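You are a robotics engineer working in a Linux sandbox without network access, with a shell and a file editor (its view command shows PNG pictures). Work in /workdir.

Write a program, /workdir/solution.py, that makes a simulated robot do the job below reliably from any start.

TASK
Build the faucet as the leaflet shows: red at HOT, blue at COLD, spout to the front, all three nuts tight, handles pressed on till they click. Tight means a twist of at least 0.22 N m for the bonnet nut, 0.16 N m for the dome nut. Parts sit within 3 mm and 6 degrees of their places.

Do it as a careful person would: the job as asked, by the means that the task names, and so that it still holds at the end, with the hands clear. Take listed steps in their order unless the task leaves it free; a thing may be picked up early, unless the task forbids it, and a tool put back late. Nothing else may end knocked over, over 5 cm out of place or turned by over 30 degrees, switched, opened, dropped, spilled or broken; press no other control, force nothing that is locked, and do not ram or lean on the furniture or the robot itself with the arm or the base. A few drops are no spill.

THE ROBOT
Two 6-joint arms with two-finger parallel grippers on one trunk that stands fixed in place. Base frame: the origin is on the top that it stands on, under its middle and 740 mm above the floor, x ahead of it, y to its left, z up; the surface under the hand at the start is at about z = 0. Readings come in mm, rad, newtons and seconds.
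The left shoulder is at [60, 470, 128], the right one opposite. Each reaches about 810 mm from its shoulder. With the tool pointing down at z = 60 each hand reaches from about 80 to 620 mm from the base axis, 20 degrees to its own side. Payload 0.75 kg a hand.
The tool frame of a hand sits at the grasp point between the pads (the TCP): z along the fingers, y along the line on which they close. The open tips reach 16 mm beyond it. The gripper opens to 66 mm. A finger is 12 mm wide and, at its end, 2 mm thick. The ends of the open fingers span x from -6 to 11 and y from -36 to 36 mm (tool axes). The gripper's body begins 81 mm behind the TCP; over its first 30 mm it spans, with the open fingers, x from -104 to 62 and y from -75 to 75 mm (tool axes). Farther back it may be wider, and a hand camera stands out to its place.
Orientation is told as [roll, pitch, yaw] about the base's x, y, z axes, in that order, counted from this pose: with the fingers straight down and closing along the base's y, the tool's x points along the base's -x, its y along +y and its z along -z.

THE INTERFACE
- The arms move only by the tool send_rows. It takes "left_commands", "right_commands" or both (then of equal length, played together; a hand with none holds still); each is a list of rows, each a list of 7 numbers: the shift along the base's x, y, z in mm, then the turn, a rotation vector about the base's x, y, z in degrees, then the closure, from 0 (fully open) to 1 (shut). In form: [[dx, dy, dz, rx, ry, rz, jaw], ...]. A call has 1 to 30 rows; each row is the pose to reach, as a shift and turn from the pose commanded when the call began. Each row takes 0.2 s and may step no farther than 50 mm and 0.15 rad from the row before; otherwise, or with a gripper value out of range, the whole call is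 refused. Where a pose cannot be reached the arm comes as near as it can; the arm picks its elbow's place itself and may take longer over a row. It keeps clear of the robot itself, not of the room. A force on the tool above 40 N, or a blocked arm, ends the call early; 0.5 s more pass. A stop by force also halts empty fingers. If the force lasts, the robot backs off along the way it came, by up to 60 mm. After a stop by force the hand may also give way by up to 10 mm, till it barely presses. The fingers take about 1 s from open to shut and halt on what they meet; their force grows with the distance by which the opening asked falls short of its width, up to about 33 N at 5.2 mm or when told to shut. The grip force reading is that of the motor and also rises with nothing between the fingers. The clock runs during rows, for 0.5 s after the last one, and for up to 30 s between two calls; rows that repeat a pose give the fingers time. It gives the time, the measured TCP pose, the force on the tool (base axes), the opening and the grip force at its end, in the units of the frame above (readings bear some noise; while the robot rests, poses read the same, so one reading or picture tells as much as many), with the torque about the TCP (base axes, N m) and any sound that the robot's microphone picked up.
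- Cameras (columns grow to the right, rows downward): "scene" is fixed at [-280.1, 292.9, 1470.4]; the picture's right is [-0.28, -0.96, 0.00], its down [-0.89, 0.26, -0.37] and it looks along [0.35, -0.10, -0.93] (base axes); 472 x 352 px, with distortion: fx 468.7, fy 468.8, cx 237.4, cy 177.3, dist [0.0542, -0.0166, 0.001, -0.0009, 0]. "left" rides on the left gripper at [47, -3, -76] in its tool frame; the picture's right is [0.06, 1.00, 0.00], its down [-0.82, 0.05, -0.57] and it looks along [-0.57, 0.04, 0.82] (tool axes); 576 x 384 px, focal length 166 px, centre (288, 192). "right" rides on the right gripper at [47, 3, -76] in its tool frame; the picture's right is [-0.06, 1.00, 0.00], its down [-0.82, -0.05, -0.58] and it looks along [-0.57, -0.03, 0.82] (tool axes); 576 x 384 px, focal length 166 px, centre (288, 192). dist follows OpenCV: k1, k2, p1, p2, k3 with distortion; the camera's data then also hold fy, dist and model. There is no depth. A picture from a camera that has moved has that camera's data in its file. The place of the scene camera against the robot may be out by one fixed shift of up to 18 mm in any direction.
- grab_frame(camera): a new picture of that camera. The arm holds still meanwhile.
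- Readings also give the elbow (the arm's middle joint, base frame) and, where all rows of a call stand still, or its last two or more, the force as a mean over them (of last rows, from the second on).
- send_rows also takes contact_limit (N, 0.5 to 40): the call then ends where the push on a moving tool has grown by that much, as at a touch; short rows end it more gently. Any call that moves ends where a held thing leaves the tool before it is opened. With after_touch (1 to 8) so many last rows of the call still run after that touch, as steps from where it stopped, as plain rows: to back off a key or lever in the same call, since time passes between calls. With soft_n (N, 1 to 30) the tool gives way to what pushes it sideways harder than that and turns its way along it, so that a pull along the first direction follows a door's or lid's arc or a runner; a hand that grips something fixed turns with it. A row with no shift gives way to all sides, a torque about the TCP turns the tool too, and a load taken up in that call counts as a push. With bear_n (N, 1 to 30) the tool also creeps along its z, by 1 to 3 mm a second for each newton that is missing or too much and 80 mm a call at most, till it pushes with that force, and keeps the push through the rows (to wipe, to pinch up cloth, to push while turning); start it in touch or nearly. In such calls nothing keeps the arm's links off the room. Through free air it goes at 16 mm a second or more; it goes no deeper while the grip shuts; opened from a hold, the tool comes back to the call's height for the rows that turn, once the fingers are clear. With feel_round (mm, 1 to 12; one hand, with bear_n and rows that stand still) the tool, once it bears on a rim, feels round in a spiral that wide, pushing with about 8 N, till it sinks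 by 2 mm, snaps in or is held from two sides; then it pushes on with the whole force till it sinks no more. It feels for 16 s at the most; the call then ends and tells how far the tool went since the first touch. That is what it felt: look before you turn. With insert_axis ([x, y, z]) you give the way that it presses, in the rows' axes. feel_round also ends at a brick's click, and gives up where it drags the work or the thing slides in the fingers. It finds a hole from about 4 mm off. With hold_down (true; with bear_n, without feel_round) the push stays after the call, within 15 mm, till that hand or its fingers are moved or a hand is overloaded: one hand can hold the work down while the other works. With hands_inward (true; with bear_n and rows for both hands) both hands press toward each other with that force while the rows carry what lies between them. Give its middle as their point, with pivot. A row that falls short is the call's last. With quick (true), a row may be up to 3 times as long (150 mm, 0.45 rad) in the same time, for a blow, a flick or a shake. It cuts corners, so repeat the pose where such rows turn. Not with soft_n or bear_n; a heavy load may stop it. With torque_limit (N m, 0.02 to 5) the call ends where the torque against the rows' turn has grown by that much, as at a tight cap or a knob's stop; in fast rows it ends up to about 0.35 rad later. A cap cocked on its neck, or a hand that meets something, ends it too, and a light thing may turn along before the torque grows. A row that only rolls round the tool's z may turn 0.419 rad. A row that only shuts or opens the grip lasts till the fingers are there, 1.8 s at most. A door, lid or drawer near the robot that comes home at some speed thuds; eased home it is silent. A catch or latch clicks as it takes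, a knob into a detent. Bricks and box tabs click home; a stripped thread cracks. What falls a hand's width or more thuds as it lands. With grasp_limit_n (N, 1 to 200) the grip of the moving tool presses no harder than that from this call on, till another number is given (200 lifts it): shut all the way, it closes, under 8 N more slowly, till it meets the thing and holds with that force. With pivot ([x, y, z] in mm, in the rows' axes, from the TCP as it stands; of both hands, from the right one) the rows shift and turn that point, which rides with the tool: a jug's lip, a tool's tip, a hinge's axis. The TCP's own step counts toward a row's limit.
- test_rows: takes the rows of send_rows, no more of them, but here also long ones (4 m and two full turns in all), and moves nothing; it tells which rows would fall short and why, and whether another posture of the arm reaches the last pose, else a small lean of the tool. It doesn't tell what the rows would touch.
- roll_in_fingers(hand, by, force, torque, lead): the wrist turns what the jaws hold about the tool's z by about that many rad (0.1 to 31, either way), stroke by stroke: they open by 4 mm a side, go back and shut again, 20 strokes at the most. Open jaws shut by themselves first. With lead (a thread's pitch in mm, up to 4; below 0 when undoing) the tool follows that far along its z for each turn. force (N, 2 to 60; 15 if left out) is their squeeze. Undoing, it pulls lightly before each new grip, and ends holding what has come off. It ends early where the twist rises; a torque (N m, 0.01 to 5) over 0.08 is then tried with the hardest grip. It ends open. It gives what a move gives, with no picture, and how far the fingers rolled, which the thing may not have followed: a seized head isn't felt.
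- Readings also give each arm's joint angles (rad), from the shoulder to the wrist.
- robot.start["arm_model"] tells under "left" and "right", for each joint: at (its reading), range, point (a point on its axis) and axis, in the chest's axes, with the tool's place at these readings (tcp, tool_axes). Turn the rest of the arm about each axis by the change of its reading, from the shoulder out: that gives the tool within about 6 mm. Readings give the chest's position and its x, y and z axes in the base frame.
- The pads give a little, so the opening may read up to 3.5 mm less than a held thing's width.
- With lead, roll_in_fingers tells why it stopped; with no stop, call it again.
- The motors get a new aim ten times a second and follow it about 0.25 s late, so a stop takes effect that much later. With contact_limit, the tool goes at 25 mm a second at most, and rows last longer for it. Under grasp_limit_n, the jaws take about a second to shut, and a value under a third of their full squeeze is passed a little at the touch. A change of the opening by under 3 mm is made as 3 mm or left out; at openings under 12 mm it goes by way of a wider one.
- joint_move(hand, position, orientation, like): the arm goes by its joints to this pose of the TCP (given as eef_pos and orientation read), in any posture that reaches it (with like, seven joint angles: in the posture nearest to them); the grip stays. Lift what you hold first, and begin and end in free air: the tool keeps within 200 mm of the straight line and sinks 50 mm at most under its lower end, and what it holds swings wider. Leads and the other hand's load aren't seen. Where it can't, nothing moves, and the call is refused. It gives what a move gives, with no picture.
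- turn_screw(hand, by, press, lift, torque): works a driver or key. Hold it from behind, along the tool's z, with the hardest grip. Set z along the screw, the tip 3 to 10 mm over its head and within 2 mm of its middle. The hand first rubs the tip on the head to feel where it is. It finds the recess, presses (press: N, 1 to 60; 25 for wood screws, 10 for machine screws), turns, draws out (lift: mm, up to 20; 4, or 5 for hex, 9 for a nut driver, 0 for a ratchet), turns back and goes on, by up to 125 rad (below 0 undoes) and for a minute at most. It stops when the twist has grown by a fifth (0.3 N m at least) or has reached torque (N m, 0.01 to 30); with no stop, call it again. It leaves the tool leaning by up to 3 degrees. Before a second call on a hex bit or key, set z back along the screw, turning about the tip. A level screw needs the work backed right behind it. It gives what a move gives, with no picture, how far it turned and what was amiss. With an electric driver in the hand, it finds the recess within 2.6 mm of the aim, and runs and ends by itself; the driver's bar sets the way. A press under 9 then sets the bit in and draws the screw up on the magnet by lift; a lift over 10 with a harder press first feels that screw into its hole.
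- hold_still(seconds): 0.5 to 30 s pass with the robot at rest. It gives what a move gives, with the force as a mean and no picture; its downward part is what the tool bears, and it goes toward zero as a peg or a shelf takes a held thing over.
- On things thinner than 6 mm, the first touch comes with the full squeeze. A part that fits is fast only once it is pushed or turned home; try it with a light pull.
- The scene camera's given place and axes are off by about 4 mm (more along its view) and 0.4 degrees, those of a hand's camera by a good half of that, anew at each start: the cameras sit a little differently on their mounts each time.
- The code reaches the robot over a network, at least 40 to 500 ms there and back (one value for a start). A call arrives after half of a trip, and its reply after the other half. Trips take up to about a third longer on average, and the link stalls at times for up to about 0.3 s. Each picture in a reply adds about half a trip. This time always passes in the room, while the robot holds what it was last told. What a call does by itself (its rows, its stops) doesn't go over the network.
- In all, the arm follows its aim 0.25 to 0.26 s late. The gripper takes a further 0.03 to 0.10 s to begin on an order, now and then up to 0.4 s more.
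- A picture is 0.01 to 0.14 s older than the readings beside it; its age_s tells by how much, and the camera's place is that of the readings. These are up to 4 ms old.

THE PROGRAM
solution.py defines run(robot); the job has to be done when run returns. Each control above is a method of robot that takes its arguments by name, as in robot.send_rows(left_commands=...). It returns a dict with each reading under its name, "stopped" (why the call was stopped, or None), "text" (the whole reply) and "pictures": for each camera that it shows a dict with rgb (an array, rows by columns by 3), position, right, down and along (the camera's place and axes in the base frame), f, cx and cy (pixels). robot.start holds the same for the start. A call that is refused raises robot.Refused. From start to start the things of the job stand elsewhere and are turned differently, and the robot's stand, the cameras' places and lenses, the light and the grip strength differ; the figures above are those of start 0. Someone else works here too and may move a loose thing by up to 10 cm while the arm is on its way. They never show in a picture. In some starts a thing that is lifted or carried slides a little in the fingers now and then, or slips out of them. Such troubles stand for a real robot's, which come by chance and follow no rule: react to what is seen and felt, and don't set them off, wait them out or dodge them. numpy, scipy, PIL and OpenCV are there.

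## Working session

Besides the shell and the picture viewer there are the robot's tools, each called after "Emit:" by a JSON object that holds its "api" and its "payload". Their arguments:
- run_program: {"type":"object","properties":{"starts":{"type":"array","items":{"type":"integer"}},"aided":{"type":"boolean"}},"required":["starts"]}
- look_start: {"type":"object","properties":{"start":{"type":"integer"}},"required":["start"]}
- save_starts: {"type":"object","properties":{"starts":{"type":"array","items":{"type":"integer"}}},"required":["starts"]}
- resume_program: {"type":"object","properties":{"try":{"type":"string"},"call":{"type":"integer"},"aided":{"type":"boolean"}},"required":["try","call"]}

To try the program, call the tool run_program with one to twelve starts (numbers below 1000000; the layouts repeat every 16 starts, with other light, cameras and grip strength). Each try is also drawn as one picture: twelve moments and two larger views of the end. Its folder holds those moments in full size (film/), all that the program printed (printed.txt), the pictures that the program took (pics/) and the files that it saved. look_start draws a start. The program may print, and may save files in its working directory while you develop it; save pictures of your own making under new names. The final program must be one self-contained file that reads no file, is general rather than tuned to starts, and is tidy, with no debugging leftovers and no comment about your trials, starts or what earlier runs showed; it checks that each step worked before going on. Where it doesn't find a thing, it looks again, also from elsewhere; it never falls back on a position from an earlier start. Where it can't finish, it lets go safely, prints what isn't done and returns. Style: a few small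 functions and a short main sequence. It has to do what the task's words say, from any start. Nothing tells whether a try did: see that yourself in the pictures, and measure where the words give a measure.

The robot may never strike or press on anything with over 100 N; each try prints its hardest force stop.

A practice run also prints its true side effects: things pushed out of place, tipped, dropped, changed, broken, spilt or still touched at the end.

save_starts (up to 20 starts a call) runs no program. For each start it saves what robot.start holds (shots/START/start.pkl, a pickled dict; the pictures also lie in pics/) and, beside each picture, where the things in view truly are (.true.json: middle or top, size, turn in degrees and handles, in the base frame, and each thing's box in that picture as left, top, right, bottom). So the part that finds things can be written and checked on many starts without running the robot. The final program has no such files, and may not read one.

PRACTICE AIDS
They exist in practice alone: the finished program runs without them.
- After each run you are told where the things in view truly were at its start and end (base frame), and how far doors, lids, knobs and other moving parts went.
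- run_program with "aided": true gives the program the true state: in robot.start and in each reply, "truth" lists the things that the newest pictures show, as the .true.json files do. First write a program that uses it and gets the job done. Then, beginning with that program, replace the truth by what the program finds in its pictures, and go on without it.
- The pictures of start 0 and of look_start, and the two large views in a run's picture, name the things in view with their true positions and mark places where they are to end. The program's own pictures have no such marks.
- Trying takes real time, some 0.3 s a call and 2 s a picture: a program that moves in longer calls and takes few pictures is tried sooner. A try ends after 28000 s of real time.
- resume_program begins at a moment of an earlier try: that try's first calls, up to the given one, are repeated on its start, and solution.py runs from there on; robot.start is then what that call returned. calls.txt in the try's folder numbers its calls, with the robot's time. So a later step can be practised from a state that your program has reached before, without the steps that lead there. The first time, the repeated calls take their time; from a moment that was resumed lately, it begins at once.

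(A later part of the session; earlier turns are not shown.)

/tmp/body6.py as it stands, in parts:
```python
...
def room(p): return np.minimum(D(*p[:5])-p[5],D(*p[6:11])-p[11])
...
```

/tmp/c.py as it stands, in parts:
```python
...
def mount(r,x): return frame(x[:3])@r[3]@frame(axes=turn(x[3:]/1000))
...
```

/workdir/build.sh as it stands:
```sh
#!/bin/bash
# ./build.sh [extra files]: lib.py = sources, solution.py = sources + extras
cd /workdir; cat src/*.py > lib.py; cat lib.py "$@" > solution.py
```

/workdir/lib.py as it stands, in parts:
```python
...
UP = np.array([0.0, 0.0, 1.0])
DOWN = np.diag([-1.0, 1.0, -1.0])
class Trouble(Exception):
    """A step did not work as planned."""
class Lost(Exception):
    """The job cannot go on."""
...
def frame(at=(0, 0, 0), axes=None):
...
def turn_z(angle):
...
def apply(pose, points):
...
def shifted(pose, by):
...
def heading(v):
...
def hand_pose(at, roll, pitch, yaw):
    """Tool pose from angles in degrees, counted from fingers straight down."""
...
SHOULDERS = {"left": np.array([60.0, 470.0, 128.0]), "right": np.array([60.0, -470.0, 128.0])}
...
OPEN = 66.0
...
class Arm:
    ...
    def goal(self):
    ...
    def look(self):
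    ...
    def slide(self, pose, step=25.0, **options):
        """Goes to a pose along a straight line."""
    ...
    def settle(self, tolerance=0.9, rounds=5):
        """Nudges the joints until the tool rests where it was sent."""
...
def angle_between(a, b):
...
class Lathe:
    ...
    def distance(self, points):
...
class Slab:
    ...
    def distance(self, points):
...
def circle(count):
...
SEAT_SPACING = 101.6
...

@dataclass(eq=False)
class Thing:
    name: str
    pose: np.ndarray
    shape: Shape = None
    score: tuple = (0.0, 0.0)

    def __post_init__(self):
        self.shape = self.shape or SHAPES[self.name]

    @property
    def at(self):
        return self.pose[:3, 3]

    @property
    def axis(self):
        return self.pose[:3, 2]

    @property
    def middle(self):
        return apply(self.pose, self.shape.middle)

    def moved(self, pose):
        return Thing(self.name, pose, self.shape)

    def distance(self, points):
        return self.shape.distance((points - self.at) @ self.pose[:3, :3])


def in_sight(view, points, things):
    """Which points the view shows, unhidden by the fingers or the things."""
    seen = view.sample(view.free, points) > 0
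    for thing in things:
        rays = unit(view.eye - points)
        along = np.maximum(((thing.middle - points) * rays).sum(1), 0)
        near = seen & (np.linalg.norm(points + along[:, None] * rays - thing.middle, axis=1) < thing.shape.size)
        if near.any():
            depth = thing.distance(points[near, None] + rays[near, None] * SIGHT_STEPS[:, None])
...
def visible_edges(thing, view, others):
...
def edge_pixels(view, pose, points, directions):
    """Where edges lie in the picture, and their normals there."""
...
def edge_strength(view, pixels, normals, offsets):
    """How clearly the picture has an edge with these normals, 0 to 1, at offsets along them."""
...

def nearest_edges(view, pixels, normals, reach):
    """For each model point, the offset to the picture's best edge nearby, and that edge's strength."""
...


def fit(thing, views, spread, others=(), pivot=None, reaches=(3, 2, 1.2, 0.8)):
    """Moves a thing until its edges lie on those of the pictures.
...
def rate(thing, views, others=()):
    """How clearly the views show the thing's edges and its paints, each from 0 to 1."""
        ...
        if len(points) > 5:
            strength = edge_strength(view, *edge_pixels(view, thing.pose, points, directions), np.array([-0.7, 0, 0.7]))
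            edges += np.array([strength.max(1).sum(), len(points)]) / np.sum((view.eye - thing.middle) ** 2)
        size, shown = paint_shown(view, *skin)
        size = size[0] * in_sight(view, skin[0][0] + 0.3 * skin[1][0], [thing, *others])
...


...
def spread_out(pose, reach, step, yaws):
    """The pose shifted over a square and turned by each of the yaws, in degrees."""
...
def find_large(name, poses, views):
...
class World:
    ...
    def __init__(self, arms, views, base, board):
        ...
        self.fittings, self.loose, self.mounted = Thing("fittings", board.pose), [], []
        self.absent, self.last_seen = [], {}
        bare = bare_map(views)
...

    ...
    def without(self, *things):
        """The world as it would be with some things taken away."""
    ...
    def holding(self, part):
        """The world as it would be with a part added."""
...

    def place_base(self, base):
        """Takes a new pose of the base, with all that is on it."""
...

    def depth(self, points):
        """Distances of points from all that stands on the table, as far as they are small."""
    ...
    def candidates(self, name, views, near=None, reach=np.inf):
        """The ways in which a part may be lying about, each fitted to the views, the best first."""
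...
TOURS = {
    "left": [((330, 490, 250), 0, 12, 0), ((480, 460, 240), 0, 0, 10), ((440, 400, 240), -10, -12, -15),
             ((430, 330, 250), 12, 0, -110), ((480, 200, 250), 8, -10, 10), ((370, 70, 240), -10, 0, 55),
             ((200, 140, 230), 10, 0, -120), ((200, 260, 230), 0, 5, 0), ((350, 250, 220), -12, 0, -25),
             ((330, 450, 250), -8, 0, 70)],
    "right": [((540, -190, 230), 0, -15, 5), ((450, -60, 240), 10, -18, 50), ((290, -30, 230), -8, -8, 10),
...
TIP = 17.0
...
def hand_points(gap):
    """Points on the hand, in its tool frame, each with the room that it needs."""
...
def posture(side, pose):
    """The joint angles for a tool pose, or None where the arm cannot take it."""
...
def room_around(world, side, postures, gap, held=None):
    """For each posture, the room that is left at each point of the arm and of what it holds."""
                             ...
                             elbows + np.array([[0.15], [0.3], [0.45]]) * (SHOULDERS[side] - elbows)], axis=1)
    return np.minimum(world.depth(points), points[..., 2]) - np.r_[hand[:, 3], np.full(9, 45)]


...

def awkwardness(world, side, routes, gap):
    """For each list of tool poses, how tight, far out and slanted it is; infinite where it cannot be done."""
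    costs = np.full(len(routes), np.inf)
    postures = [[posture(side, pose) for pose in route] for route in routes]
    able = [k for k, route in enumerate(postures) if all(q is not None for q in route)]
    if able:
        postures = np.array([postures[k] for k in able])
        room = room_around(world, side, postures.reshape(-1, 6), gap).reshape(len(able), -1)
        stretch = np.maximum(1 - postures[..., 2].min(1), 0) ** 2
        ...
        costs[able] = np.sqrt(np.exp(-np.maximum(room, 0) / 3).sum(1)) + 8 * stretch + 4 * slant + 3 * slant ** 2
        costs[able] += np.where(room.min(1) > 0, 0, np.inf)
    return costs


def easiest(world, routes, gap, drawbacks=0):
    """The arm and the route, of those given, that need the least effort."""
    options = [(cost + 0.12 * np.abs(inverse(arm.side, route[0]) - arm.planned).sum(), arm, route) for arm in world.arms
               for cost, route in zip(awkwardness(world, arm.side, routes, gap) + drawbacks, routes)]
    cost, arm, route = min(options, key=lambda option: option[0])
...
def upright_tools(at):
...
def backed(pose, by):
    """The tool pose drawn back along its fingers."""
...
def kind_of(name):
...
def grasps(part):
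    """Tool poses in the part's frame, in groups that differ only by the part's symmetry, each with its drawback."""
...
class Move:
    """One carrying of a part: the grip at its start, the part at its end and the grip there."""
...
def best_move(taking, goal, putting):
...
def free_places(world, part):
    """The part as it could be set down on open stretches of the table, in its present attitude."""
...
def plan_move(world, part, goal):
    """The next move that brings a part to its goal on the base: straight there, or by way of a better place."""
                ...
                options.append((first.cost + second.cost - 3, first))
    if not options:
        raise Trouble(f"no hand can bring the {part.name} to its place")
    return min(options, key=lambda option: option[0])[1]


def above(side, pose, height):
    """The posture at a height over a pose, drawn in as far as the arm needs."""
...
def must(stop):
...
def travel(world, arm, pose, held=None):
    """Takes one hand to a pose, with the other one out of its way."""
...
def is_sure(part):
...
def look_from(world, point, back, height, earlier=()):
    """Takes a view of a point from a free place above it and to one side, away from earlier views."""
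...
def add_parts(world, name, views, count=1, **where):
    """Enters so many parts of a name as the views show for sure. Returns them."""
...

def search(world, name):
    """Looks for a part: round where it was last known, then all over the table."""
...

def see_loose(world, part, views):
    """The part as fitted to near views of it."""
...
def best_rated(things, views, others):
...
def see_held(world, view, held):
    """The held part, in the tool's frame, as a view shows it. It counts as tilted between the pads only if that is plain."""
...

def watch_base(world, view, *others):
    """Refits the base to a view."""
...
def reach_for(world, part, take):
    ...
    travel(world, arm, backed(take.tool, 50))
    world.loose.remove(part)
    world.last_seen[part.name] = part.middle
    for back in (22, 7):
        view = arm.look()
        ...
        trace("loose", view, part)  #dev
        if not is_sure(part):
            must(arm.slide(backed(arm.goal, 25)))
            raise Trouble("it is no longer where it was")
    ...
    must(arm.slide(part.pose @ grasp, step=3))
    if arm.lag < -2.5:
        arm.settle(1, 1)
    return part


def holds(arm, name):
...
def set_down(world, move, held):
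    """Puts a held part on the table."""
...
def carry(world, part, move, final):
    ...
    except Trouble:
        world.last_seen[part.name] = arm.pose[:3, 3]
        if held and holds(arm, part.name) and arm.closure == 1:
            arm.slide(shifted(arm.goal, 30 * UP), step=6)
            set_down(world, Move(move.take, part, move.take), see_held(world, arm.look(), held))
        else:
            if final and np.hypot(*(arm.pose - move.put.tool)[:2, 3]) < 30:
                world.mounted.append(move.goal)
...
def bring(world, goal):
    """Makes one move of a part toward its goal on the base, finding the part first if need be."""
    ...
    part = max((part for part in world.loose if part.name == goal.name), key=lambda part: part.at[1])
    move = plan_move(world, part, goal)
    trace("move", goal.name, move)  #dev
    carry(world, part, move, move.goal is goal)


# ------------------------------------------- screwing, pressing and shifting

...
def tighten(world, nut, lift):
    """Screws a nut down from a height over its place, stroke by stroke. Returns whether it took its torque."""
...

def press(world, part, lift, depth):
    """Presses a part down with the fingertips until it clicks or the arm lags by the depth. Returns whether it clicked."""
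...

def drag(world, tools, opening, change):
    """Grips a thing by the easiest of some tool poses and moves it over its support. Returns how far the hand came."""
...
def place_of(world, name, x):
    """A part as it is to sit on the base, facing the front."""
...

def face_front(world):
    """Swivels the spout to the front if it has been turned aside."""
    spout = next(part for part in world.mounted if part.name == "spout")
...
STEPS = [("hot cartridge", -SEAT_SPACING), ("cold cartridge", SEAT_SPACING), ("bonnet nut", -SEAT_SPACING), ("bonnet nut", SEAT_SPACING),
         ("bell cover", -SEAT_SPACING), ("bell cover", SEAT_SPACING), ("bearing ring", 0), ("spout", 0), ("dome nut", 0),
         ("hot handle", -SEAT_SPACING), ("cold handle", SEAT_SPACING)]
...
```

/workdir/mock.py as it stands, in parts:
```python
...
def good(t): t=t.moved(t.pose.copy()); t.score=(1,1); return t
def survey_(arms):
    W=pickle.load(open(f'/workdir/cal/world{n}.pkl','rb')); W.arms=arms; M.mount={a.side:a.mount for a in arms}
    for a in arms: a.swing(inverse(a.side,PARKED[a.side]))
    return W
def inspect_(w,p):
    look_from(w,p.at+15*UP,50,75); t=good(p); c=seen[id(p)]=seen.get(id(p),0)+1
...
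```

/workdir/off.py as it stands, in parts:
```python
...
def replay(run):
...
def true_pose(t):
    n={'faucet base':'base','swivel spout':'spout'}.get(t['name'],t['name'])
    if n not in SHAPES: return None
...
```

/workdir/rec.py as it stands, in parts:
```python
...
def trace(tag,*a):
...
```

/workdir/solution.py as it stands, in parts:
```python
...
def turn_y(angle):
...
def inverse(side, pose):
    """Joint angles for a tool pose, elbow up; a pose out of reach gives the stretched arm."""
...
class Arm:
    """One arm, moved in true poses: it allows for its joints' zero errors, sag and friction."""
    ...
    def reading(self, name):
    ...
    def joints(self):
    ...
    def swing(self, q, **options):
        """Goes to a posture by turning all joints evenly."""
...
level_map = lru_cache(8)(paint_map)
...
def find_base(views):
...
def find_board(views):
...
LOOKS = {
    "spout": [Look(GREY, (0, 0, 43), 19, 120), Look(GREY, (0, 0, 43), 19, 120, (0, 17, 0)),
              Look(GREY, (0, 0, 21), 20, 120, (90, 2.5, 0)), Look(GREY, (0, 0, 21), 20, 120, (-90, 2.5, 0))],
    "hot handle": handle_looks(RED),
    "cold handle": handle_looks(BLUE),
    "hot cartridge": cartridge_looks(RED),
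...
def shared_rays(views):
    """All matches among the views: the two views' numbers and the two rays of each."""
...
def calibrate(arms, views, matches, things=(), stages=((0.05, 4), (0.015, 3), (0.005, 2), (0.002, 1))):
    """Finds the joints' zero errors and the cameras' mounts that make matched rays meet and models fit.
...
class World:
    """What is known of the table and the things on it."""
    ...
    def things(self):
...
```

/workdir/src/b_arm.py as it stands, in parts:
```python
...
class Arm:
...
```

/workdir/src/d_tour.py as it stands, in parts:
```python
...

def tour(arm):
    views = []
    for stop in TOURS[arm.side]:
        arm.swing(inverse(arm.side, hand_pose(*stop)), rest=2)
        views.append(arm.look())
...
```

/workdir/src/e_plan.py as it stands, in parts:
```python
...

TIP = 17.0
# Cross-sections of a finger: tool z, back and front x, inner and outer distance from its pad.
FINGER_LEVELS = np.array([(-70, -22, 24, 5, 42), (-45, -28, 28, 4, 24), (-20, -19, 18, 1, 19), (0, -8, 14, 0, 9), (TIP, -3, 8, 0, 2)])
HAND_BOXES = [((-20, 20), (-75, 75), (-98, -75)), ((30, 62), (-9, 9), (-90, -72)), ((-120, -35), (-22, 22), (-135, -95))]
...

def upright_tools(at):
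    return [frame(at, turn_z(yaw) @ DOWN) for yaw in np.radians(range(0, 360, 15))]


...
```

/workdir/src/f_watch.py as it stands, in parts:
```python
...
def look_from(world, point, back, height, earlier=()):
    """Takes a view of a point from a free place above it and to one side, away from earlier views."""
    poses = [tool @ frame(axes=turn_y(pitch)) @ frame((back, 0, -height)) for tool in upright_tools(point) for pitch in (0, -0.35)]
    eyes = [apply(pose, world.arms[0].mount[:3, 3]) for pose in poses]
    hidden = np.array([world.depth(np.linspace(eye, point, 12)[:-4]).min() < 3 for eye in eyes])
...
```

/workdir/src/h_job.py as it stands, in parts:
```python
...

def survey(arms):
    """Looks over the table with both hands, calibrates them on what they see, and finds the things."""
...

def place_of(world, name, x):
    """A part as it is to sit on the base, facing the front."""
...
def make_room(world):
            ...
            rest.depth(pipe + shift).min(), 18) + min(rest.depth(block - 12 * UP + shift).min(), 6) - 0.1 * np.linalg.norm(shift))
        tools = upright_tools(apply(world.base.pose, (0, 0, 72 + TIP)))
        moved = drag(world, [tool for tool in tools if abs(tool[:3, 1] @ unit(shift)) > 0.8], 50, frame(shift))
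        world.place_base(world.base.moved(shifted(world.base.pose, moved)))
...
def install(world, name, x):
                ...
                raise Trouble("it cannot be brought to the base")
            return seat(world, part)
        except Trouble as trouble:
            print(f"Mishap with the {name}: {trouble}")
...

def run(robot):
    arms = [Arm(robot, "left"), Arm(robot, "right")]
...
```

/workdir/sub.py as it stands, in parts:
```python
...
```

```bash
cd /workdir; cat > /tmp/wb.py <<'E'
from off import *
import time
D,arms,views=replay('019_start40'); V={v.call:v for v in views}
N={n[3]:n for n in D['notes'] if n[1]=='fit' and n[2]=='base'}
for prev,call in((255,276),(244,255),(220,232)):
    base=Thing('base',N[prev][5]); v=V[call]
    P=[Thing(nm,base.pose@frame((xx,0,kind_of(nm).home),turn_z(-np.pi/2))) for nm,xx in STEPS][:4]
    def refit(pose,reaches=(5,3,2,1.2,0.8)):
        ch=pose@np.linalg.inv(base.pose); O=[p.moved(ch@p.pose) for p in P]
        b=fit(base.moved(pose),[v],[3,3,1.5,0,0,0.02],O,reaches=reaches); b.score=rate(b,[v],O); return b
    def show(t,b): print(t,b.at,'%.1f'%np.degrees(heading(b.pose[:3,0])),'%.2f %.2f'%b.score)
    t=time.time(); b=refit(base.pose); print(time.time()-t); show('1',b)
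    for k in range(3): b=refit(b.pose); show('it',b)
    show('wide',refit(base.pose,(10,7,5,3,2,1.2,0.8)))
    for o in circle(6): show('ms',refit(shifted(base.pose,7*o)))
    for d in (20,40,80): show('far%d'%d,refit(shifted(base.pose,d*circle(3)[0])))
    print([ (t['centre'],t['yaw']) for t in v.truth if t['name']=='faucet base'])
E
time ./py /tmp/wb.py
```

```text
0.1345806121826172
1 [358.9 172.6  -0.4] -93.0 0.64 0.80
it [357.  171.9  -0.3] -94.9 0.74 0.86
it [357.  171.9  -0.2] -95.0 0.75 0.87
it [357.  171.9  -0.2] -95.0 0.75 0.87
wide [357.1 172.   -0.4] -94.9 0.73 0.87
ms [365.3 174.8   0.2] -92.7 0.41 0.66
ms [360.3 173.5   0.4] -92.7 0.57 0.74
ms [357.  171.9  -0.3] -94.9 0.71 0.86
ms [357.  171.9  -0.2] -94.9 0.74 0.87
ms [360.8 163.7  -0.3] -92.3 0.40 0.58
ms [365.9 172.3  -0.5] -92.1 0.36 0.63
far20 [372.2 186.1   0.4] -94.5 0.28 0.45
far40 [379.9 205.7  -0.7] -91.3 0.25 0.26
far80 [405.1 240.2  -0.2] -93.8 0.27 0.07
[([356.0, 172.0, 63.0], -95.0)]
0.11818313598632812
1 [362.6 171.6  -0.3] -92.6 0.65 0.83
it [362.6 171.6  -0.3] -92.6 0.65 0.83
it [362.6 171.6  -0.3] -92.6 0.65 0.83
it [362.6 171.6  -0.3] -92.6 0.65 0.83
wide [362.6 171.6  -0.3] -92.6 0.65 0.83
ms [369.5 171.4   0. ] -91.8 0.42 0.67
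ms [362.3 174.2  -0.4] -92.4 0.61 0.80
ms [362.5 171.6  -0.3] -92.6 0.63 0.83
ms [362.5 171.5  -0.3] -92.6 0.65 0.81
ms [362.7 170.    0.2] -92.8 0.60 0.81
ms [366.6 170.7  -0.1] -90.5 0.49 0.71
far20 [371.4 189.5  -1. ] -91.7 0.40 0.57
far40 [385.1 201.2  -0.6] -91.7 0.39 0.19
far80 [402.8 241.1   0. ] -90.9 0.34 0.05
[([362.0, 171.0, 63.0], -93.0)]
0.12297391891479492
1 [367.  170.3  -0.1] -90.5 0.64 0.82
it [367.  170.3  -0. ] -90.6 0.65 0.82
it [367.  170.3  -0. ] -90.5 0.65 0.82
it [367.  170.3  -0. ] -90.5 0.65 0.82
wide [367.  170.3  -0.1] -90.5 0.64 0.82
ms [374.2 172.5   1.8] -87.8 0.42 0.64
ms [366.7 173.1  -0.5] -90.4 0.61 0.79
ms [366.9 170.3  -0.1] -90.5 0.63 0.84
ms [366.9 170.3  -0. ] -90.5 0.64 0.80
ms [367.1 168.7   0.3] -90.6 0.58 0.80
ms [373.9 170.   -1. ] -90.0 0.42 0.73
far20 [379.3 186.7  -1.4] -89.0 0.34 0.43
far40 [389.5 202.1   0.3] -90.3 0.37 0.21
far80 [412.2 239.   -1.1] -88.7 0.22 0.05
[([366.0, 170.0, 63.0], -91.0)]
real	0m5.862s
user	0m5.648s
sys	0m0.170s
```

```bash
cd /workdir; cat > /tmp/e2.py <<'E'
from sub import *
# ---- planning
sub('e_plan.py',
'''    return np.minimum(world.depth(points), points[..., 2]) - np.r_[hand[:, 3], np.full(9, 45)]
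''','''    room = np.minimum(world.depth(points), points[..., 2]) - np.r_[hand[:, 3], np.full(9, 45)]
    return np.hstack([room, room_at_shoulder(side, tools)])


def room_at_shoulder(side, tools):
    """How far the fingers' roots stay outside the space that an arm keeps free round its own foot."""
    roots = np.array([apply(tool, [(0, 31, -43), (0, -31, -43)]) for tool in tools]) - SHOULDERS[side] * [1, 1, 0]
    return np.hypot(np.maximum(np.hypot(roots[..., 0], roots[..., 1]) - 76, 0), np.maximum(roots[..., 2] - 75, 0)) - 76
''',
'''def awkwardness(world, side, routes, gap):
    """For each list of tool poses, how tight, far out and slanted it is; infinite where it cannot be done."""
    costs = np.full(len(routes), np.inf)
    postures = [[posture(side, pose) for pose in route] for route in routes]
''','''def bad_omen(arm, pose):
    """How much a tool pose resembles those in which the arm has had a mishap."""
    return sum(max(6 - 8 * angle_between(pose, other) - 0.04 * np.linalg.norm((pose - other)[:3, 3]), 0) for other in arm.setbacks)


def awkwardness(world, arm, routes, gap):
    """For each list of tool poses, how tight, far out and slanted it is; infinite where it cannot be done."""
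    costs = np.full(len(routes), np.inf)
    postures = [[posture(arm.side, pose) for pose in route] for route in routes]
''',
'room = room_around(world, side, postures.reshape(-1, 6), gap)','room = room_around(world, arm.side, postures.reshape(-1, 6), gap)',
'''        costs[able] += np.where(room.min(1) > 0, 0, np.inf)
''','''        costs[able] += np.where(room.min(1) > 0, [bad_omen(arm, routes[k][0]) for k in able], np.inf)
''',
'zip(awkwardness(world, arm.side, routes, gap) + drawbacks','zip(awkwardness(world, arm, routes, gap) + drawbacks')
cut('e_plan.py','@dataclass\nclass Grip','@dataclass\nclass Move','''@dataclass
class Grip:
    arm: Arm
    group: int
    tool: np.ndarray
    opening: float
    cost: float


def off_the_floor(world, tools, opening):
    """The tool poses, each raised a little where its fingertips would come too near what the part lies on."""
    tips = np.array([apply(tool, hand_points(round(opening))[:24, :3]) for tool in tools]).reshape(-1, 24, 3)
    slabs = [world.board.distance(tips), world.base.distance(tips), tips[..., 2]]
    heights = np.min(slabs, axis=0).min(1)
    return [shifted(tool, np.clip(max(min(3.5 - height, 4), 1.5 - height), 0, 7) * UP) for tool, height in zip(tools, heights)]


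def grips(world, part, lift=45.0):
    """The best grip on a part for each arm and each group of grasps that has one."""
    kind, found = kind_of(part.name), {}
    options = [(number, part.pose @ grasp, drawback) for number, (group, drawback) in enumerate(grasps(part)) for grasp in group]
    options = [(number, tool, drawback) for number, tool, drawback in options
               if tool[2, 2] < -0.3 and (abs(tool[2, 1]) < 0.3 or part.name == "spout")]
    for arm, margin in itertools.product(world.arms, (24, 16, 10)):
        opening = min(kind.width + margin, OPEN)
        untried = [(number, tool, drawback) for number, tool, drawback in options
                   if (arm, number) not in found and posture(arm.side, tool) is not None]
        tools = off_the_floor(world, [tool for _, tool, _ in untried], opening)
        routes = [[tool, backed(tool, 20), backed(tool, 50), shifted(tool, lift * UP)] for tool in tools]
        for (number, _, drawback), tool, cost in zip(untried, tools, awkwardness(world, arm, routes, opening)):
            grip = Grip(arm, number, tool, opening, cost + drawback + 20 / margin)
            if grip.cost < (found[arm, number].cost if (arm, number) in found else np.inf):
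                found[arm, number] = grip
    return found


''')
sub('e_plan.py','''def above(side, pose, height):''','''def way_out(world, part, take):
    """The move that sets a gripped part down on an open stretch of the table, or else where it was."""
    moves = [best_move({(take.arm, take.group): take}, place, grips(world.holding(place), place)) for place in free_places(world, part)]
    return min(filter(None, moves), key=lambda move: move.cost, default=Move(take, part, take))


def above(side, pose, height):''')

# ---- looking
cut('f_watch.py','def search(','def see_loose','''def look_round(world, name, point, reach):
    """Looks for a part near a point, from several sides. Returns whether it is there."""
    views = []
    for _ in range(3):
        views.append(look_from(world, point * [1, 1, 0], 20, 170, views))
        if len(views) > 1 and add_parts(world, name, views, near=point, reach=reach):
            return True
    return False


def search(world, name):
    """Looks for a part: round where it was last known, then all over the table, then closely at what resembles it."""
    if name in world.last_seen and look_round(world, name, world.last_seen[name], 170):
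        return
    views = []
    for arm in world.arms:
        arm.closure = 0.0
        for stop in TOURS[arm.side]:
            travel(world, arm, hand_pose(*stop))
            views.append(arm.look())
        if add_parts(world, name, views):
            return
    if not any(look_round(world, name, guess.middle, 40) for guess in world.candidates(name, views)[:4]):
        raise Lost(f"the {name} is nowhere to be seen")


''')
cut('f_watch.py','def watch_base(',None,'''def watch_base(world, view, *held):
    """Refits the base to a view."""
    ends = [(-SEAT_SPACING, 0, 0), (SEAT_SPACING, 0, 0)]
    for _ in range(4):
        others, before = [*world.without(world.base).things, *held], apply(world.base.pose, ends)
        world.place_base(fit(world.base, [view], [3, 3, 1.5, 0, 0, 0.02], others, reaches=(5, 3, 2, 1.2, 0.8)))
        if np.abs(apply(world.base.pose, ends) - before)[:, :2].max() < 1.5:
            break
    world.base.score = rate(world.base, [view], others)
    trace("base", view, world.base)  #dev
    world.base_astray = world.base.score[0] < 0.48
    if world.base_astray:
        raise Trouble("the base is no longer where it was")


def find_base_again(world):
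    views = []
    for _ in range(3):
        views.append(look_from(world, world.base.at, 40, 240, views))
    start = shifted(world.base.pose, -world.base.at[2] * UP)
    world.place_base(find_large("base", spread_out(start, 110, 10, range(-30, 31, 6)), views))
    world.base_astray = False


def hidden_edges(part, view, others):
    """How clearly a view shows the edges that the part would hide if it were there, from 0 to 1."""
    strengths = [np.full(12, 0.5)]
    for thing in others:
        points, directions = visible_edges(thing, view, [other for other in others if other is not thing])
        hidden = ~in_sight(view, apply(thing.pose, points), [part])
        if hidden.any():
            strengths.append(edge_clearness(view, thing.pose, points[hidden], directions[hidden]))
    return np.concatenate(strengths).mean()


def inspect(world, part):
    """Looks from the side at a part's place on the base. Returns the part as seen there."""
    kind, others, views = kind_of(part.name), world.without(part).things, []
    for _ in range(3):
        view = look_from(world, part.at + 15 * UP, 50, 75, views)
        watch_base(world, view)
        starts = [shifted(part.pose, lift * UP) for lift in np.arange(0, kind.entry - kind.home + 4, 4)]
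        spread = [0.5, 0.5, 2, 0.02, 0.02, 0.1 * (kind.turns < 24)]
        seen = best_rated([fit(part.moved(start), [view], spread, others, frame(start[:3, 3])) for start in starts], [view], others)
        trace("inspect", view, seen)  #dev
        if np.prod(seen.score) > 0.55 or seen.score[0] > hidden_edges(seen, view, others) + 0.08:
            return seen
        views.append(view)
    world.mounted.remove(part)
    world.last_seen[part.name] = part.at
    raise Trouble("it is not on its place")


''')
sub('c4_fit.py','def nearest_edges(','''def edge_clearness(view, pose, points, directions):
    """For each point of a model's edges, how clearly the picture has that edge."""
    return edge_strength(view, *edge_pixels(view, pose, points, directions), np.array([-0.7, 0, 0.7])).max(1)


def nearest_edges(''')
sub('c5_find.py','''            strength = edge_strength(view, *edge_pixels(view, thing.pose, points, directions), np.array([-0.7, 0, 0.7]))
            edges += np.array([strength.max(1).sum(), len(points)]) / np.sum((view.eye - thing.middle) ** 2)
''','''            clearness = edge_clearness(view, thing.pose, points, directions)
            edges += np.array([clearness.sum(), len(points)]) / np.sum((view.eye - thing.middle) ** 2)
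''')
sub('c7_world.py','self.absent, self.last_seen = [], {}','self.absent, self.last_seen, self.base_astray = [], {}, False',
'''    def place_base(self, base):''','''    def forget(self, part):
        """Takes a loose part off the list, and notes where to look for it."""
        self.loose.remove(part)
        self.last_seen[part.name] = part.middle

    def place_base(self, base):''')

# ---- hands
sub('g_hands.py','''    world.loose.remove(part)
    world.last_seen[part.name] = part.middle
''','''    world.forget(part)
''',
'        if not is_sure(part):\n','        if not is_sure(part) and part.score[0] < 0.55:\n',
'''    if arm.lag < -2.5:
        arm.settle(1, 1)
    return part
''','''    arm.settle(1.4, 2)
    if apply(part.pose, part.shape.points)[:, 2].max() - apply(arm.goal, TIP * UP)[2] < 3.6:
        must(arm.slide(shifted(arm.goal, -4 * UP), step=1.5))
    return part
''',
'''        world.last_seen[part.name] = arm.pose[:3, 3]
        if held and holds(arm, part.name) and arm.closure == 1:
            arm.slide(shifted(arm.goal, 30 * UP), step=6)
            set_down(world, Move(move.take, part, move.take), see_held(world, arm.look(), held))
''','''        world.last_seen[part.name] = arm.pose[:3, 3]
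        if held and holds(arm, part.name) and arm.closure == 1:
            arm.setbacks.append(arm.pose)
            arm.slide(shifted(arm.goal, 30 * UP), step=6)
            set_down(world, way_out(world, part, move.take), see_held(world, arm.look(), held))
''',
'''    move = plan_move(world, part, goal)
    trace("move", goal.name, move)  #dev
''','''    move = plan_move(world, part, goal)
    if not move:
        world.forget(part)
        raise Trouble("no hand can bring it to its place")
    trace("move", goal.name, move)  #dev
''')
sub('e_plan.py','''    if not options:
        raise Trouble(f"no hand can bring the {part.name} to its place")
    return min(options, key=lambda option: option[0])[1]
''','''    return min(options, key=lambda option: option[0], default=(np.inf, None))[1]
''')
cut('g_hands.py','def press(','def drag(','''def press(world, part, lift, force):
    """Presses a part down with the fingertips until it clicks or the push has grown by the force. Returns whether it clicked."""
    top, gap = kind_of(part.name).top
    tools = [tool @ frame((-2.5, 0, 0)) for tool in upright_tools(part.at + (top + TIP) * UP)]
    routes = [[backed(tool, by) for by in (lift + 25, lift + 6, 4)] for tool in tools]
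    arm, (high, near, home) = easiest(world.without(part), routes, gap)
    arm.closure = 1 - gap / OPEN
    travel(world, arm, high)
    must(arm.slide(near))
    arm.settle(1, 3)
    limit, clicked, stop = min(arm.push + force, 36), False, None
    while not (clicked or stop) and arm.push < limit and arm.lag < force and arm.pose[2, 3] > home[2, 3] - 12:
        stop = arm.slide(shifted(arm.goal, (-3 if arm.push < limit - 12 else -1.5) * UP), step=1.6)
        trace("press", arm)  #dev
        clicked = any(sound in str(arm.reply.get("heard")) for sound in ("click", "snap"))
    must(arm.slide(high, step=8))
    return clicked


''')

# ---- job
cut('h_job.py','def face_front(','STEPS = ','''def straighten(world, part):
    """Swivels the spout or a handle on its post until it faces the front. Returns its height over its place."""
    for _ in range(4):
        seen = inspect(world, part)
        aside, lift = heading(part.pose[:3, :3].T @ seen.pose[:3, 0]), seen.at[2] - part.at[2]
        if abs(aside) < np.radians(2.8):
            return lift
        at, spins = ((110, 0, 44 + TIP), (0, 180)) if part.name == "spout" else ((0, 0, 8 + TIP), (45, 135, 225, 315))
        tools = [part.pose @ frame(axes=turn_z(aside)) @ frame(at, turn_z(np.radians(spin)) @ DOWN) for spin in spins]
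        drag(world.without(part), tools, 44, part.pose @ frame(axes=turn_z(-aside)) @ np.linalg.inv(part.pose))
    raise Trouble("it does not face the front")


def seat(world, part):
    """Screws or presses a part home, and sees or hears that it is."""
    kind = kind_of(part.name)
    fast = not kind.torque and part.name != "spout"
    for attempt in range(4):
        if "handle" in part.name:
            if press(world, part, straighten(world, part), 40):
                return
            continue
        lift = inspect(world, part).at[2] - part.at[2]
        if fast and lift < 2.6 + 0.5 * attempt:
            return
        if kind.torque:
            fast = tighten(world, part, lift)
        else:
            press(world, part, lift, 14)
            fast = True
    raise Lost(f"the {part.name} does not go home")


def install(world, name, x):
    """Does one step of the leaflet, and tries again after a mishap. Returns the part on its place."""
    part = None
    for _ in range(8):
        try:
            if world.base_astray:
                find_base_again(world)
            for _ in range(4):
                if part not in world.mounted:
                    part = place_of(world, name, x)
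                    bring(world, part)
            if part not in world.mounted:
                raise Trouble("it cannot be brought to the base")
            seat(world, part)
            return part
        except Trouble as trouble:
            print(f"Mishap with the {name}: {trouble}")
            trace("mishap", name, trouble)  #dev
            for arm in world.arms:
                arm.setbacks.append(arm.goal)
    raise Lost(f"the {name} could not be fitted")


''')
sub('h_job.py','        face_front(world)\n','        straighten(world, next(part for part in world.mounted if part.name == "spout"))\n')
E
./py /tmp/e2.py && ./build.sh rec.py; grep -n "awkwardness\|\.side, number\|SAG" src/* *.py | grep -v "^lib.py\|^solution.py"
```

```text
src/e_plan.py:61:def awkwardness(world, arm, routes, gap):
src/e_plan.py:79:               for cost, route in zip(awkwardness(world, arm, routes, gap) + drawbacks, routes)]
src/e_plan.py:170:        for (number, _, drawback), tool, cost in zip(untried, tools, awkwardness(world, arm, routes, opening)):
mock.py:20:        s.cmd[a]=p; m=forward(a,inverse(a,p)+SAG)
```

```bash
cd /workdir; cat > /tmp/e3.py <<'E'
from sub import *
sub('h_job.py','''        if "handle" in part.name:
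            if press(world, part, straighten(world, part), 40):
                return
            continue
        lift = inspect(world, part).at[2] - part.at[2]
        if fast and lift < 2.6 + 0.5 * attempt:
            return
        if kind.torque:
''','''        lift = (straighten if fast and kind.turns < 24 else inspect)(world, part).at[2] - part.at[2]
        if "handle" in part.name:
            if press(world, part, lift, 40):
                return
        elif fast and lift < 2.6 + 0.5 * attempt:
            return
        elif kind.torque:
''',
'''Returns its height over its place."""''','''Returns it as seen then."""''',
'''        aside, lift = heading(part.pose[:3, :3].T @ seen.pose[:3, 0]), seen.at[2] - part.at[2]
        if abs(aside) < np.radians(2.8):
            return lift
''','''        aside = heading(part.pose[:3, :3].T @ seen.pose[:3, 0])
        if abs(aside) < np.radians(2.8):
            return seen
''',
'''frame(at, turn_z(np.radians(spin)) @ DOWN) for spin in spins]''','''fingertips_at(at, np.radians(spin)) for spin in spins]''',
'''((110, 0, 44 + TIP), (0, 180)) if part.name == "spout" else ((0, 0, 8 + TIP),''','''((110, 0, 44), (0, 180)) if part.name == "spout" else ((0, 0, 8),''',
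'''        tools = upright_tools(apply(world.base.pose, (0, 0, 72 + TIP)))
''','''        tools = [fingertips_at(world.base.at + 72 * UP, yaw) for yaw in YAWS]
''',
''' Returns the part on its place."""''','''"""''',
'''            seat(world, part)
            return part
''','''            return seat(world, part)
''')
sub('e_plan.py','''def upright_tools(at):
    return [frame(at, turn_z(yaw) @ DOWN) for yaw in np.radians(range(0, 360, 15))]
''','''def fingertips_at(point, yaw):
    """The upright tool pose that has the middle of its fingertips at a point."""
    return frame(point, turn_z(yaw) @ DOWN) @ frame((-2.5, 0, -TIP))
''','''TIP = 17.0
''','''TIP = 17.0
YAWS = np.radians(range(0, 360, 15))
''')
sub('f_watch.py','''    poses = [tool @ frame(axes=turn_y(pitch)) @ frame((back, 0, -height)) for tool in upright_tools(point) for pitch in (0, -0.35)]
''','''    poses = [frame(point, turn_z(yaw) @ DOWN @ turn_y(pitch)) @ frame((back, 0, -height)) for yaw in YAWS for pitch in (0, -0.35)]
''')
sub('g_hands.py','''    tools = [tool @ frame((-2.5, 0, 0)) for tool in upright_tools(part.at + (top + TIP) * UP)]
    routes = [[backed(tool, by) for by in (lift + 25, lift + 6, 4)] for tool in tools]
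''','''    routes = [[fingertips_at(part.at + (top + by) * UP, yaw) for by in (lift + 25, lift + 6, 4)] for yaw in YAWS]
''')
cut('h_job.py','def survey(','def place_of','''def survey(arms, rise):
    """Looks over the table with both hands, calibrates them on what they see, and finds the things."""
    arms[1].swing(inverse("right", PARKED["right"]))
    views = tour(arms[0], rise) + tour(arms[1], rise)
    matches = shared_rays(views)
    calibrate(arms, views, matches)
    large = [thing.moved(shifted(thing.pose, -thing.at[2] * UP)) for thing in (find_base(views), find_board(views))]
    world = World(arms, views, *calibrate(arms, views, matches, large, ((0.003, 4), (0.002, 2), (0.002, 1))))
    trace("base score", rate(world.base, views), rate(world.board, views))  #dev
    if rate(world.base, views)[0] < 0.45:
        raise Trouble("the base is not in sight")
    for name in LOOKS:
        add_parts(world, name, views, COUNTS[name])
    level_map.cache_clear()
    trace("survey", world)  #dev
    return world


def get_bearings(arms):
    for rise in (0, 25, -15):
        try:
            return survey(arms, rise)
        except Trouble as trouble:
            print(f"Looking again: {trouble}")
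    raise Lost("the faucet base was not found")


''')
cut('h_job.py','def run(',None,'''def withdraw(world):
    for arm in world.arms:
        try:
            park(world, arm)
        except Trouble as trouble:
            print(f"The {arm.side} hand stays where it is: {trouble}")


def run(robot):
    world, to_do = None, list(STEPS)
    try:
        world = get_bearings([Arm(robot, "left"), Arm(robot, "right")])
        for name, x in STEPS:
            if name == "bearing ring":
                make_room(world)
            install(world, name, x)
            to_do.pop(0)
        straighten(world, next(part for part in world.mounted if part.name == "spout"))
        print("The faucet is built.")
    except (Trouble, Lost, robot.Refused) as trouble:
        print(f"Stopped: {trouble}. Not done: {', '.join(name for name, _ in to_do) or 'turning the spout to the front'}.")
    if world:
        withdraw(world)
''')
sub('d_tour.py','def tour(arm):','def tour(arm, rise):','inverse(arm.side, hand_pose(*stop)), rest=2','inverse(arm.side, shifted(hand_pose(*stop), rise * UP)), rest=2')
E
./py /tmp/e3.py; cat > rec.py <<'E'


import pickle as _pk, time as _time, traceback as _tb
np.set_printoptions(precision=1,suppress=True,linewidth=200)
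_REC=None; _OUT=[]
def _say(*a): _OUT.append(' '.join(map(str,a)))
class Recorder:
    def __init__(s, robot):
        s.robot=robot; s.start=robot.start; s.Refused=robot.Refused; s.log=[]; s.notes=[]
    def __getattr__(s, name):
        def call(**kw):
            r=getattr(s.robot,name)(**kw); s.log.append((name,kw,{**r,'text':'','pictures':{k:{**p,'rgb':None} for k,p in r.get('pictures',{}).items()}}))
            if name=='send_rows':
                x=[l for l in r['text'].split('\n') if 'out of reach' in l or not l.startswith(('left','right','chest','t:','stops so far'))]
                if x: _say(f'#{len(s.log)}  !!',*x)
            return r
        return call
    def seen(s,view): view.call=len(s.log); view.truth=s.log[-1][2].get('truth',[])
    def note(s,*a): s.notes.append((len(s.log),)+a)
    def dump(s):
        _pk.dump(dict(start=s.start,log=s.log,notes=s.notes),open('log.pkl','wb')); open('trace.txt','w').write('\n'.join(_OUT)+'\n')
def _true(view,th):
    n={'base':'faucet base','spout':'swivel spout'}.get(th.name,th.name)
    T=[t for t in view.truth if t['name']==n]
    if not T: return ''
    t=min(T,key=lambda t:np.linalg.norm(t['centre']-th.middle))
    return f" true-seen {t['centre']-th.middle} foot {t['foot_top_z'][0]:.0f} tilt {t['tilt']:.0f} yaw {t['yaw']:.0f}"
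def trace(tag,*a):
    r=_REC; h=f'#{len(r.log)} {tag}:'
    if isinstance(a[0],View):
        v,th=a; r.note('fit',tag,v.call,th.name,th.pose.copy(),th.score)
        x=f" hand {apply(np.linalg.inv(v.tool),th.at)}" if tag=='held' else ''
        _say(h,th.name,th.at,f'tilt {np.degrees(tilt(th.axis)):.0f} yaw {np.degrees(heading(th.pose[:3,0])):.1f} score %.2f/%.2f'%tuple(th.score)+x+_true(v,th))
    elif isinstance(a[0],Arm):
        m=a[0]; p,c=m.pose,m.goal
        _say(h,p[:3,3],'miss',p[:3,3]-c[:3,3],'F',np.array(m.reading('contact_force')),'Tz %.2f q6 %.2f gap'%(m.reading('ft_torque')[2],m.joints[5]),m.gap,*(np.round(x,2) for x in a[1:]))
    elif tag=='move':
        m=a[1]; _say('\n'+h,a[0],m.take.arm.side,'cost %.1f'%m.cost,'at',m.take.tool[:3,3],'to',m.goal.at,'tilts %.0f %.0f'%tuple(np.degrees(tilt(-g.tool[:3,2])) for g in (m.take,m.put)),'cpu %.0f'%_time.process_time())
    elif tag=='survey':
        w=a[0]
        for m in w.arms: r.note('errors',m.side,m.errors.copy(),m.mount.copy())
        r.note('things',[(t.name,t.pose.copy()) for t in w.things])
        _say(h,'base',w.base.at,[(t.name,round(float(np.prod(t.score)),2)) for t in w.loose])
    else: _say(h,*a)
_run=run
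def run(robot):
    global _REC
    _REC=Recorder(robot)
    try: _run(_REC)
    except Exception: print(_tb.format_exc()[-1500:]); _say(_tb.format_exc())
    finally:
        import resource; _say('peak MB',resource.getrusage(0).ru_maxrss//1024,'cpu %.0f'%_time.process_time()); _REC.dump()
E
cat > f.sh <<'E'
# f <run> <fromcall> <tocall> [width]
f () { awk -v a=$2 -v b=$3 '{n=substr($1,2)+0; if(substr($1,1,1)=="#") c=n; if(c>=a&&c<=b) print}' runs/${1/_/_start}/trace.txt | sed 's/score //; s/true-seen/ts/' | cut -c1-${4:-170}; }
E
cat > final.sh <<'E'
#!/bin/bash
# builds the tidy solution.py (no dev lines)
cd /workdir; cat src/*.py | sed '/#dev$/d' | python3 -c "import sys; print(sys.stdin.read().rstrip())" > solution.py
E
chmod +x final.sh; ./build.sh rec.py
sed -i 's/inverse(a,p)+SAG)/inverse(a,p)+droop(inverse(a,p)))/; s/def survey_(arms):/def survey_(arms,rise):/; s/W.arms=arms;/W.arms=arms; W.base_astray=False;/; s/def inspect_(w,p):/def inspect_(w,p):/; s/text=.left snap.)/text="",heard="snap")/' mock.py; time ./py mock.py 0 4 6 15
```

```text
drag The faucet is built.
0 sim 916 calls 419 pics 107 cpu 49
Mishap with the cold cartridge: no hand can bring it to its place
 File "/workdir/solution.py", line 1469, in search
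    if name in world.last_seen and look_round(world, name, world.last_seen[name], 170):
                                   ~~~~~~~~~~^^^^^^^^^^^^^^^^^^^^^^^^^^^^^^^^^^^^^^^^^
  File "/workdir/solution.py", line 1462, in look_round
    if len(views) > 1 and add_parts(world, name, views, near=point, reach=reach):
                          ~~~~~~~~~^^^^^^^^^^^^^^^^^^^^^^^^^^^^^^^^^^^^^^^^^^^^^
  File "/workdir/solution.py", line 1450, in add_parts
    for part in world.candidates(name, views, **where):
                ~~~~~~~~~~~~~~~~^^^^^^^^^^^^^^^^^^^^^^
  File "/workdir/lib.py", line 1089, in candidates
    spots = patches(level_map(tuple(views), 5 * round((floor + lift) / 5))[..., look.paint], look.radius)
                    ~~~~~~~~~^^^^^^^^^^^^^^^^^^^^^^^^^^^^^^^^^^^^^^^^^^^^^
  File "/workdir/lib.py", line 718, in paint_map
    total, weights = total + read_pixels(view.paints, pixels) * weight[..., None], weights + weight
                                         ^^^^^^^^^^^
    val = self.func(instance)
  File "/workdir/solution.py", line 334, in paints
    a, b = np.moveaxis(cv2.GaussianBlur(self.tints(), (0, 0), 0.5) - self.arm.table_tint, 2, 0)
                       ~~~~~~~~~~~~~~~~~~~~~~~~~~~~~~~~~~~~~~~~~~~~^~~~~~~~~~~~~~~~~~~~~
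TypeError: unsupported operand type(s) for -: 'float' and 'NoneType'

4 sim 52 calls 26 pics 9 cpu 24
drag drag The faucet is built.
6 sim 966 calls 433 pics 109 cpu 25
drag The faucet is built.
15 sim 926 calls 413 pics 100 cpu 28
real	2m6.897s
user	2m4.846s
sys	0m0.881s
```

```bash
cd /workdir; cat plantest.py; cat > /tmp/p4.py <<'E'
from lib import *
import pickle
from tools import load
np.set_printoptions(precision=1,suppress=True,linewidth=200)
class R: start=load(4)
W=pickle.load(open('cal/world4.pkl','rb')); W.arms=[Arm(R,'left'),Arm(R,'right')]
p=next(t for t in W.loose if t.name=='cold cartridge'); print(p.at,p.axis)
g=grips(W,p)
for k,v in g.items(): print(k[0].side,k[1],v.tool[:3,3],v.tool[:3,2],v.opening,round(v.cost,1))
E
./py /tmp/p4.py
```

```text
from off import *
import sys,time
ORDER=[('hot cartridge',-1),('cold cartridge',1),('bonnet nut',-1),('bonnet nut',1),('bell cover',-1),('bell cover',1),('bearing ring',0),('spout',0),('dome nut',0),('hot handle',-1),('cold handle',1)]
class A: 
    def __init__(s,side): s.side=side
for s in map(int,sys.argv[1:]):
    W=pickle.load(open(f'/workdir/cal/world{s}.pkl','rb')); W.arms=[A('left'),A('right')]; out=[]; t0=time.time()
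    for name,k in ORDER:
        kind=kind_of(name); goal=Thing(name,W.base.pose@frame((k*SEAT_SPACING,0,kind.home),turn_z(-np.pi/2)))
        p=max([p for p in W.loose if p.name==name],key=lambda p:p.at[1])
        o=''.join(w[0] for w in name.split())
        for leg in range(3):
            try: m=plan_move(W,p,goal)
            except Trouble: o+=' --'; break
            tl=[np.degrees(tilt(-g.tool[:3,2])) for g in (m.take,m.put)]
            o+=f' {m.take.arm.side[0]}{m.cost:.0f}'+('/%.0f,%.0f'%tuple(tl) if max(tl)>3 else '')
            if m.goal is goal: break
            W=W.without(p).holding(m.goal); p=m.goal; o+='>%d,%d'%tuple(p.at[:2])
        out.append(o); W=W.without(p); W.mounted.append(goal)
    print(s,'|'.join(out),'%.0fs'%(time.time()-t0),flush=True)
[317.5 329.5  15.3] [ 0.8 -0.6 -0.2]
```

```bash
cd /workdir; cat >> /tmp/p4.py <<'E'
arm=W.arms[0]
print('board',W.board.distance(p.middle[None]),'base',W.base.distance(p.middle[None]))
out=[]
for n,(grp,dr) in enumerate(grasps(p)):
    for gr in grp:
        t=p.pose@gr
        if t[2,2]<-0.3 and abs(t[2,1])<0.3 and posture('left',t) is not None:
            t2=off_the_floor(W,[t],26)[0]
            route=[t2,backed(t2,20),backed(t2,50),shifted(t2,45*UP)]
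            if any(posture('left',r) is None for r in route): continue
            room=room_around(W,'left',[inverse('left',r) for r in route],26); k=np.unravel_index(room.argmin(),room.shape)
            out.append((room.min(),n,t2[2,3]-t[2,3],t2[:3,2],k,hand_points(26)[k[1]] if k[1]<len(hand_points(26)) else None))
for o in sorted(out,key=lambda o:-o[0])[:8]: print(o)
E
./py /tmp/p4.py
```

```text
[317.5 329.5  15.3] [ 0.8 -0.6 -0.2]
board [32.8] base [16.]
(np.float64(-0.554312120716504), 39, np.float64(0.0), array([ 0.1, -0.4, -0.9]), (np.int64(0), np.int64(26)), array([ -6.2, -19.5,   6. ,   1.7]))
(np.float64(-0.8040579948188187), 41, np.float64(0.0), array([ 0.3, -0.5, -0.8]), (np.int64(0), np.int64(26)), array([ -6.2, -19.5,   6. ,   1.7]))
(np.float64(-1.3028757246867926), 9, np.float64(1.608948770638662), array([-0.1, -0.2, -1. ]), (np.int64(0), np.int64(50)), array([-12.4, -26. ,  -8. ,   2.7]))
(np.float64(-2.146372649325156), 7, np.float64(0.8746833935331466), array([ 0.1, -0.4, -0.9]), (np.int64(0), np.int64(35)), array([11.9, 19.5,  6. ,  1.7]))
(np.float64(-2.983022665796322), 37, np.float64(0.0), array([-0.1, -0.2, -1. ]), (np.int64(0), np.int64(59)), array([15.6, 26. , -8. ,  2.7]))
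(np.float64(-3.2255419039345345), 4, np.float64(4.095407317345057), array([ 0.3, -0.5, -0.8]), (np.int64(0), np.int64(38)), array([ -8. , -22. ,   0. ,   2.1]))
(np.float64(-3.6640422066045444), 7, np.float64(1.2791164330672729), array([ 0.2, -0.2, -1. ]), (np.int64(0), np.int64(50)), array([-12.4, -26. ,  -8. ,   2.7]))
(np.float64(-3.9034125459481848), 5, np.float64(1.9501053955499756), array([ 0.3, -0.5, -0.8]), (np.int64(0), np.int64(35)), array([11.9, 19.5,  6. ,  1.7]))
```

```bash
cd /workdir; cat > /tmp/e4.py <<'E'
from sub import *
sub('e_plan.py','''        costs[able] += np.where(room.min(1) > 0, [bad_omen(arm, routes[k][0]) for k in able], np.inf)
''','''        costs[able] += [bad_omen(arm, routes[k][0]) for k in able]
        costs[able] += np.select([room.min(1) > 0, room.min(1) > -2.5], [0, TIGHT - 6 * room.min(1)], np.inf)
''','''YAWS = ''','''TIGHT = 15.0  # the least cost of a pose in which the hand may graze something
YAWS = ''',
'''                   if (arm, number) not in found and posture''','''                   if cost_of(arm, number) > TIGHT and posture''',
'''            if grip.cost < (found[arm, number].cost if (arm, number) in found else np.inf):''','''            if grip.cost < cost_of(arm, number):''',
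'''    options = [(number, part.pose @ grasp, drawback)''','''
    def cost_of(*key):
        return found[key].cost if key in found else np.inf

    options = [(number, part.pose @ grasp, drawback)''')
E
./py /tmp/e4.py; ./build.sh rec.py; sed -i "s/def __init__(s,side): s.side=side/def __init__(s,side): s.side=side; s.setbacks=[]/; s/            try: m=plan_move(W,p,goal)/            m=plan_move(W,p,goal)/; s/            except Trouble: o+=' --'; break/            if not m: o+=' --'; break/" plantest.py; (./py plantest.py 0 1 2 3 4 5 6 7 > /tmp/pa.txt &  ./py plantest.py 8 9 10 11 12 13 14 15 > /tmp/pb.txt; wait); cat /tmp/pa.txt /tmp/pb.txt
```

```text
0 hc l6/15,15|cc l4|bn l5|bn l5|bc l4|bc l4|br l4|s l13/26,26>413,67 l16/34,50|dn r11/30,30>240,0 l5|hh r9/15,15|ch l9/15,15 36s
1 hc l4|cc l4|bn l5|bn l5|bc l4|bc l4|br l4|s l4|dn l10/30,30|hh r6>160,-40 l6|ch l9/15,15 19s
2 hc l4|cc l4|bn l6|bn l6|bc l4|bc l4|br l5|s l8/8,25|dn r10/15,15>240,0 l5|hh r6>240,0 l6|ch l9/15,15 18s
3 hc l4|cc l4|bn l5|bn l5|bc l4|bc l4|br l5|s l4|dn r8>180,-20 l5|hh r6>180,-20 l6|ch l9/15,15 19s
4 hc l4|cc l34/22,17>155,260 l17/43,60|bn l6|bn l6|bc l4|bc l4|br l4|s l4|dn r7>140,80 l5|hh r6>140,80 l6|ch r8/15,15 63s
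5 hc l4|cc l4|bn l5|bn l5|bc l4|bc l4|br l4|s l4|dn r9/15,15>180,-40 l5|hh r6>180,-40 l6|ch r9/15,15 20s
6 hc l4|cc l4|bn l5|bn l5|bc l4|bc l4|br l4|s l4|dn r8/15,15>240,0 l5|hh r6>240,0 l6|ch l8/15,15 16s
7 hc l4|cc l4|bn l5|bn l5|bc l5|bc l4|br l4|s l4|dn r7>160,40 l5|hh r9/15,15|ch r6>160,40 l6 19s
8 hc l4|cc l4|bn l5|bn l5|bc l4|bc l4|br l5|s l4|dn r7>160,0 l5|hh r6>160,0 l6|ch r6>240,0 l6 21s
9 hc l4|cc l19/49,60|bn l5|bn l5|bc l4|bc l4|br l4|s l4|dn r11/30,30>240,0 l5|hh r6>160,0 l6|ch l9/15,15 37s
10 hc l4|cc l6/15,15|bn l5|bn l5|bc l7/15,15|bc l6/15,15|br l4|s l4|dn r7>240,0 l5|hh r6>160,0 l6|ch l9/15,15 17s
11 hc l4|cc l4|bn l5|bn l5|bc l4|bc l4|br l4|s l4|dn r7>180,0 l5|hh r6>180,0 l6|ch l9/15,15 18s
12 hc l4|cc l4|bn l7/15,15|bn l7/15,15|bc l4|bc l4|br l5|s l4|dn r8/15,15>160,-40 l5|hh r6>160,-40 l6|ch l8/15,15 20s
13 hc l4|cc l4|bn l5|bn l5|bc l4|bc l4|br l4|s l4|dn r7>160,0 l5|hh r6>160,0 l6|ch l9/15,15 19s
14 hc l4|cc l7/15,15>137,165 l12/30,45|bn l7/15,15|bn l7/15,15|bc l4|bc l4|br l4|s l4|dn r8/15,15>160,0 l5|hh r8/15,15|ch l9/15,15 64s
15 hc l4|cc l4|bn l5|bn l5|bc l4|bc l4|br l4|s l8/5,5>439,0 l18/35,54|dn r7/15,15|hh r8/15,15|ch r6 25s
```

```bash
cd /workdir; sed -i 's/(24, 16, 10)):/(24, 16, 10, 6)):/' src/e_plan.py; ./build.sh rec.py; (./py plantest.py 0 4 > /tmp/pa.txt &  ./py plantest.py 9 14 > /tmp/pb.txt; wait); cat /tmp/pa.txt /tmp/pb.txt; timeout 300 ./py mock.py 4
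```

```text
0 hc l6/15,15|cc l4|bn l5|bn l5|bc l4|bc l4|br l4|s l13/26,26>413,67 l16/34,50|dn r11/30,30>240,0 l5|hh r9/15,15|ch l9/15,15 46s
4 hc l4|cc l15/15,2>160,144 l17/43,60|bn l6|bn l6|bc l4|bc l4|br l4|s l4|dn r7>140,80 l5|hh r6>140,80 l6|ch r8/15,15 76s
9 hc l4|cc l19/49,60|bn l5|bn l5|bc l4|bc l4|br l4|s l4|dn r11/30,30>240,0 l5|hh r6>160,0 l6|ch l9/15,15 46s
14 hc l4|cc l7/15,15>137,165 l12/30,45|bn l7/15,15|bn l7/15,15|bc l4|bc l4|br l4|s l4|dn r8/15,15>160,0 l5|hh r8/15,15|ch l9/15,15 78s
drag The faucet is built.
4 sim 901 calls 413 pics 107 cpu 75
```

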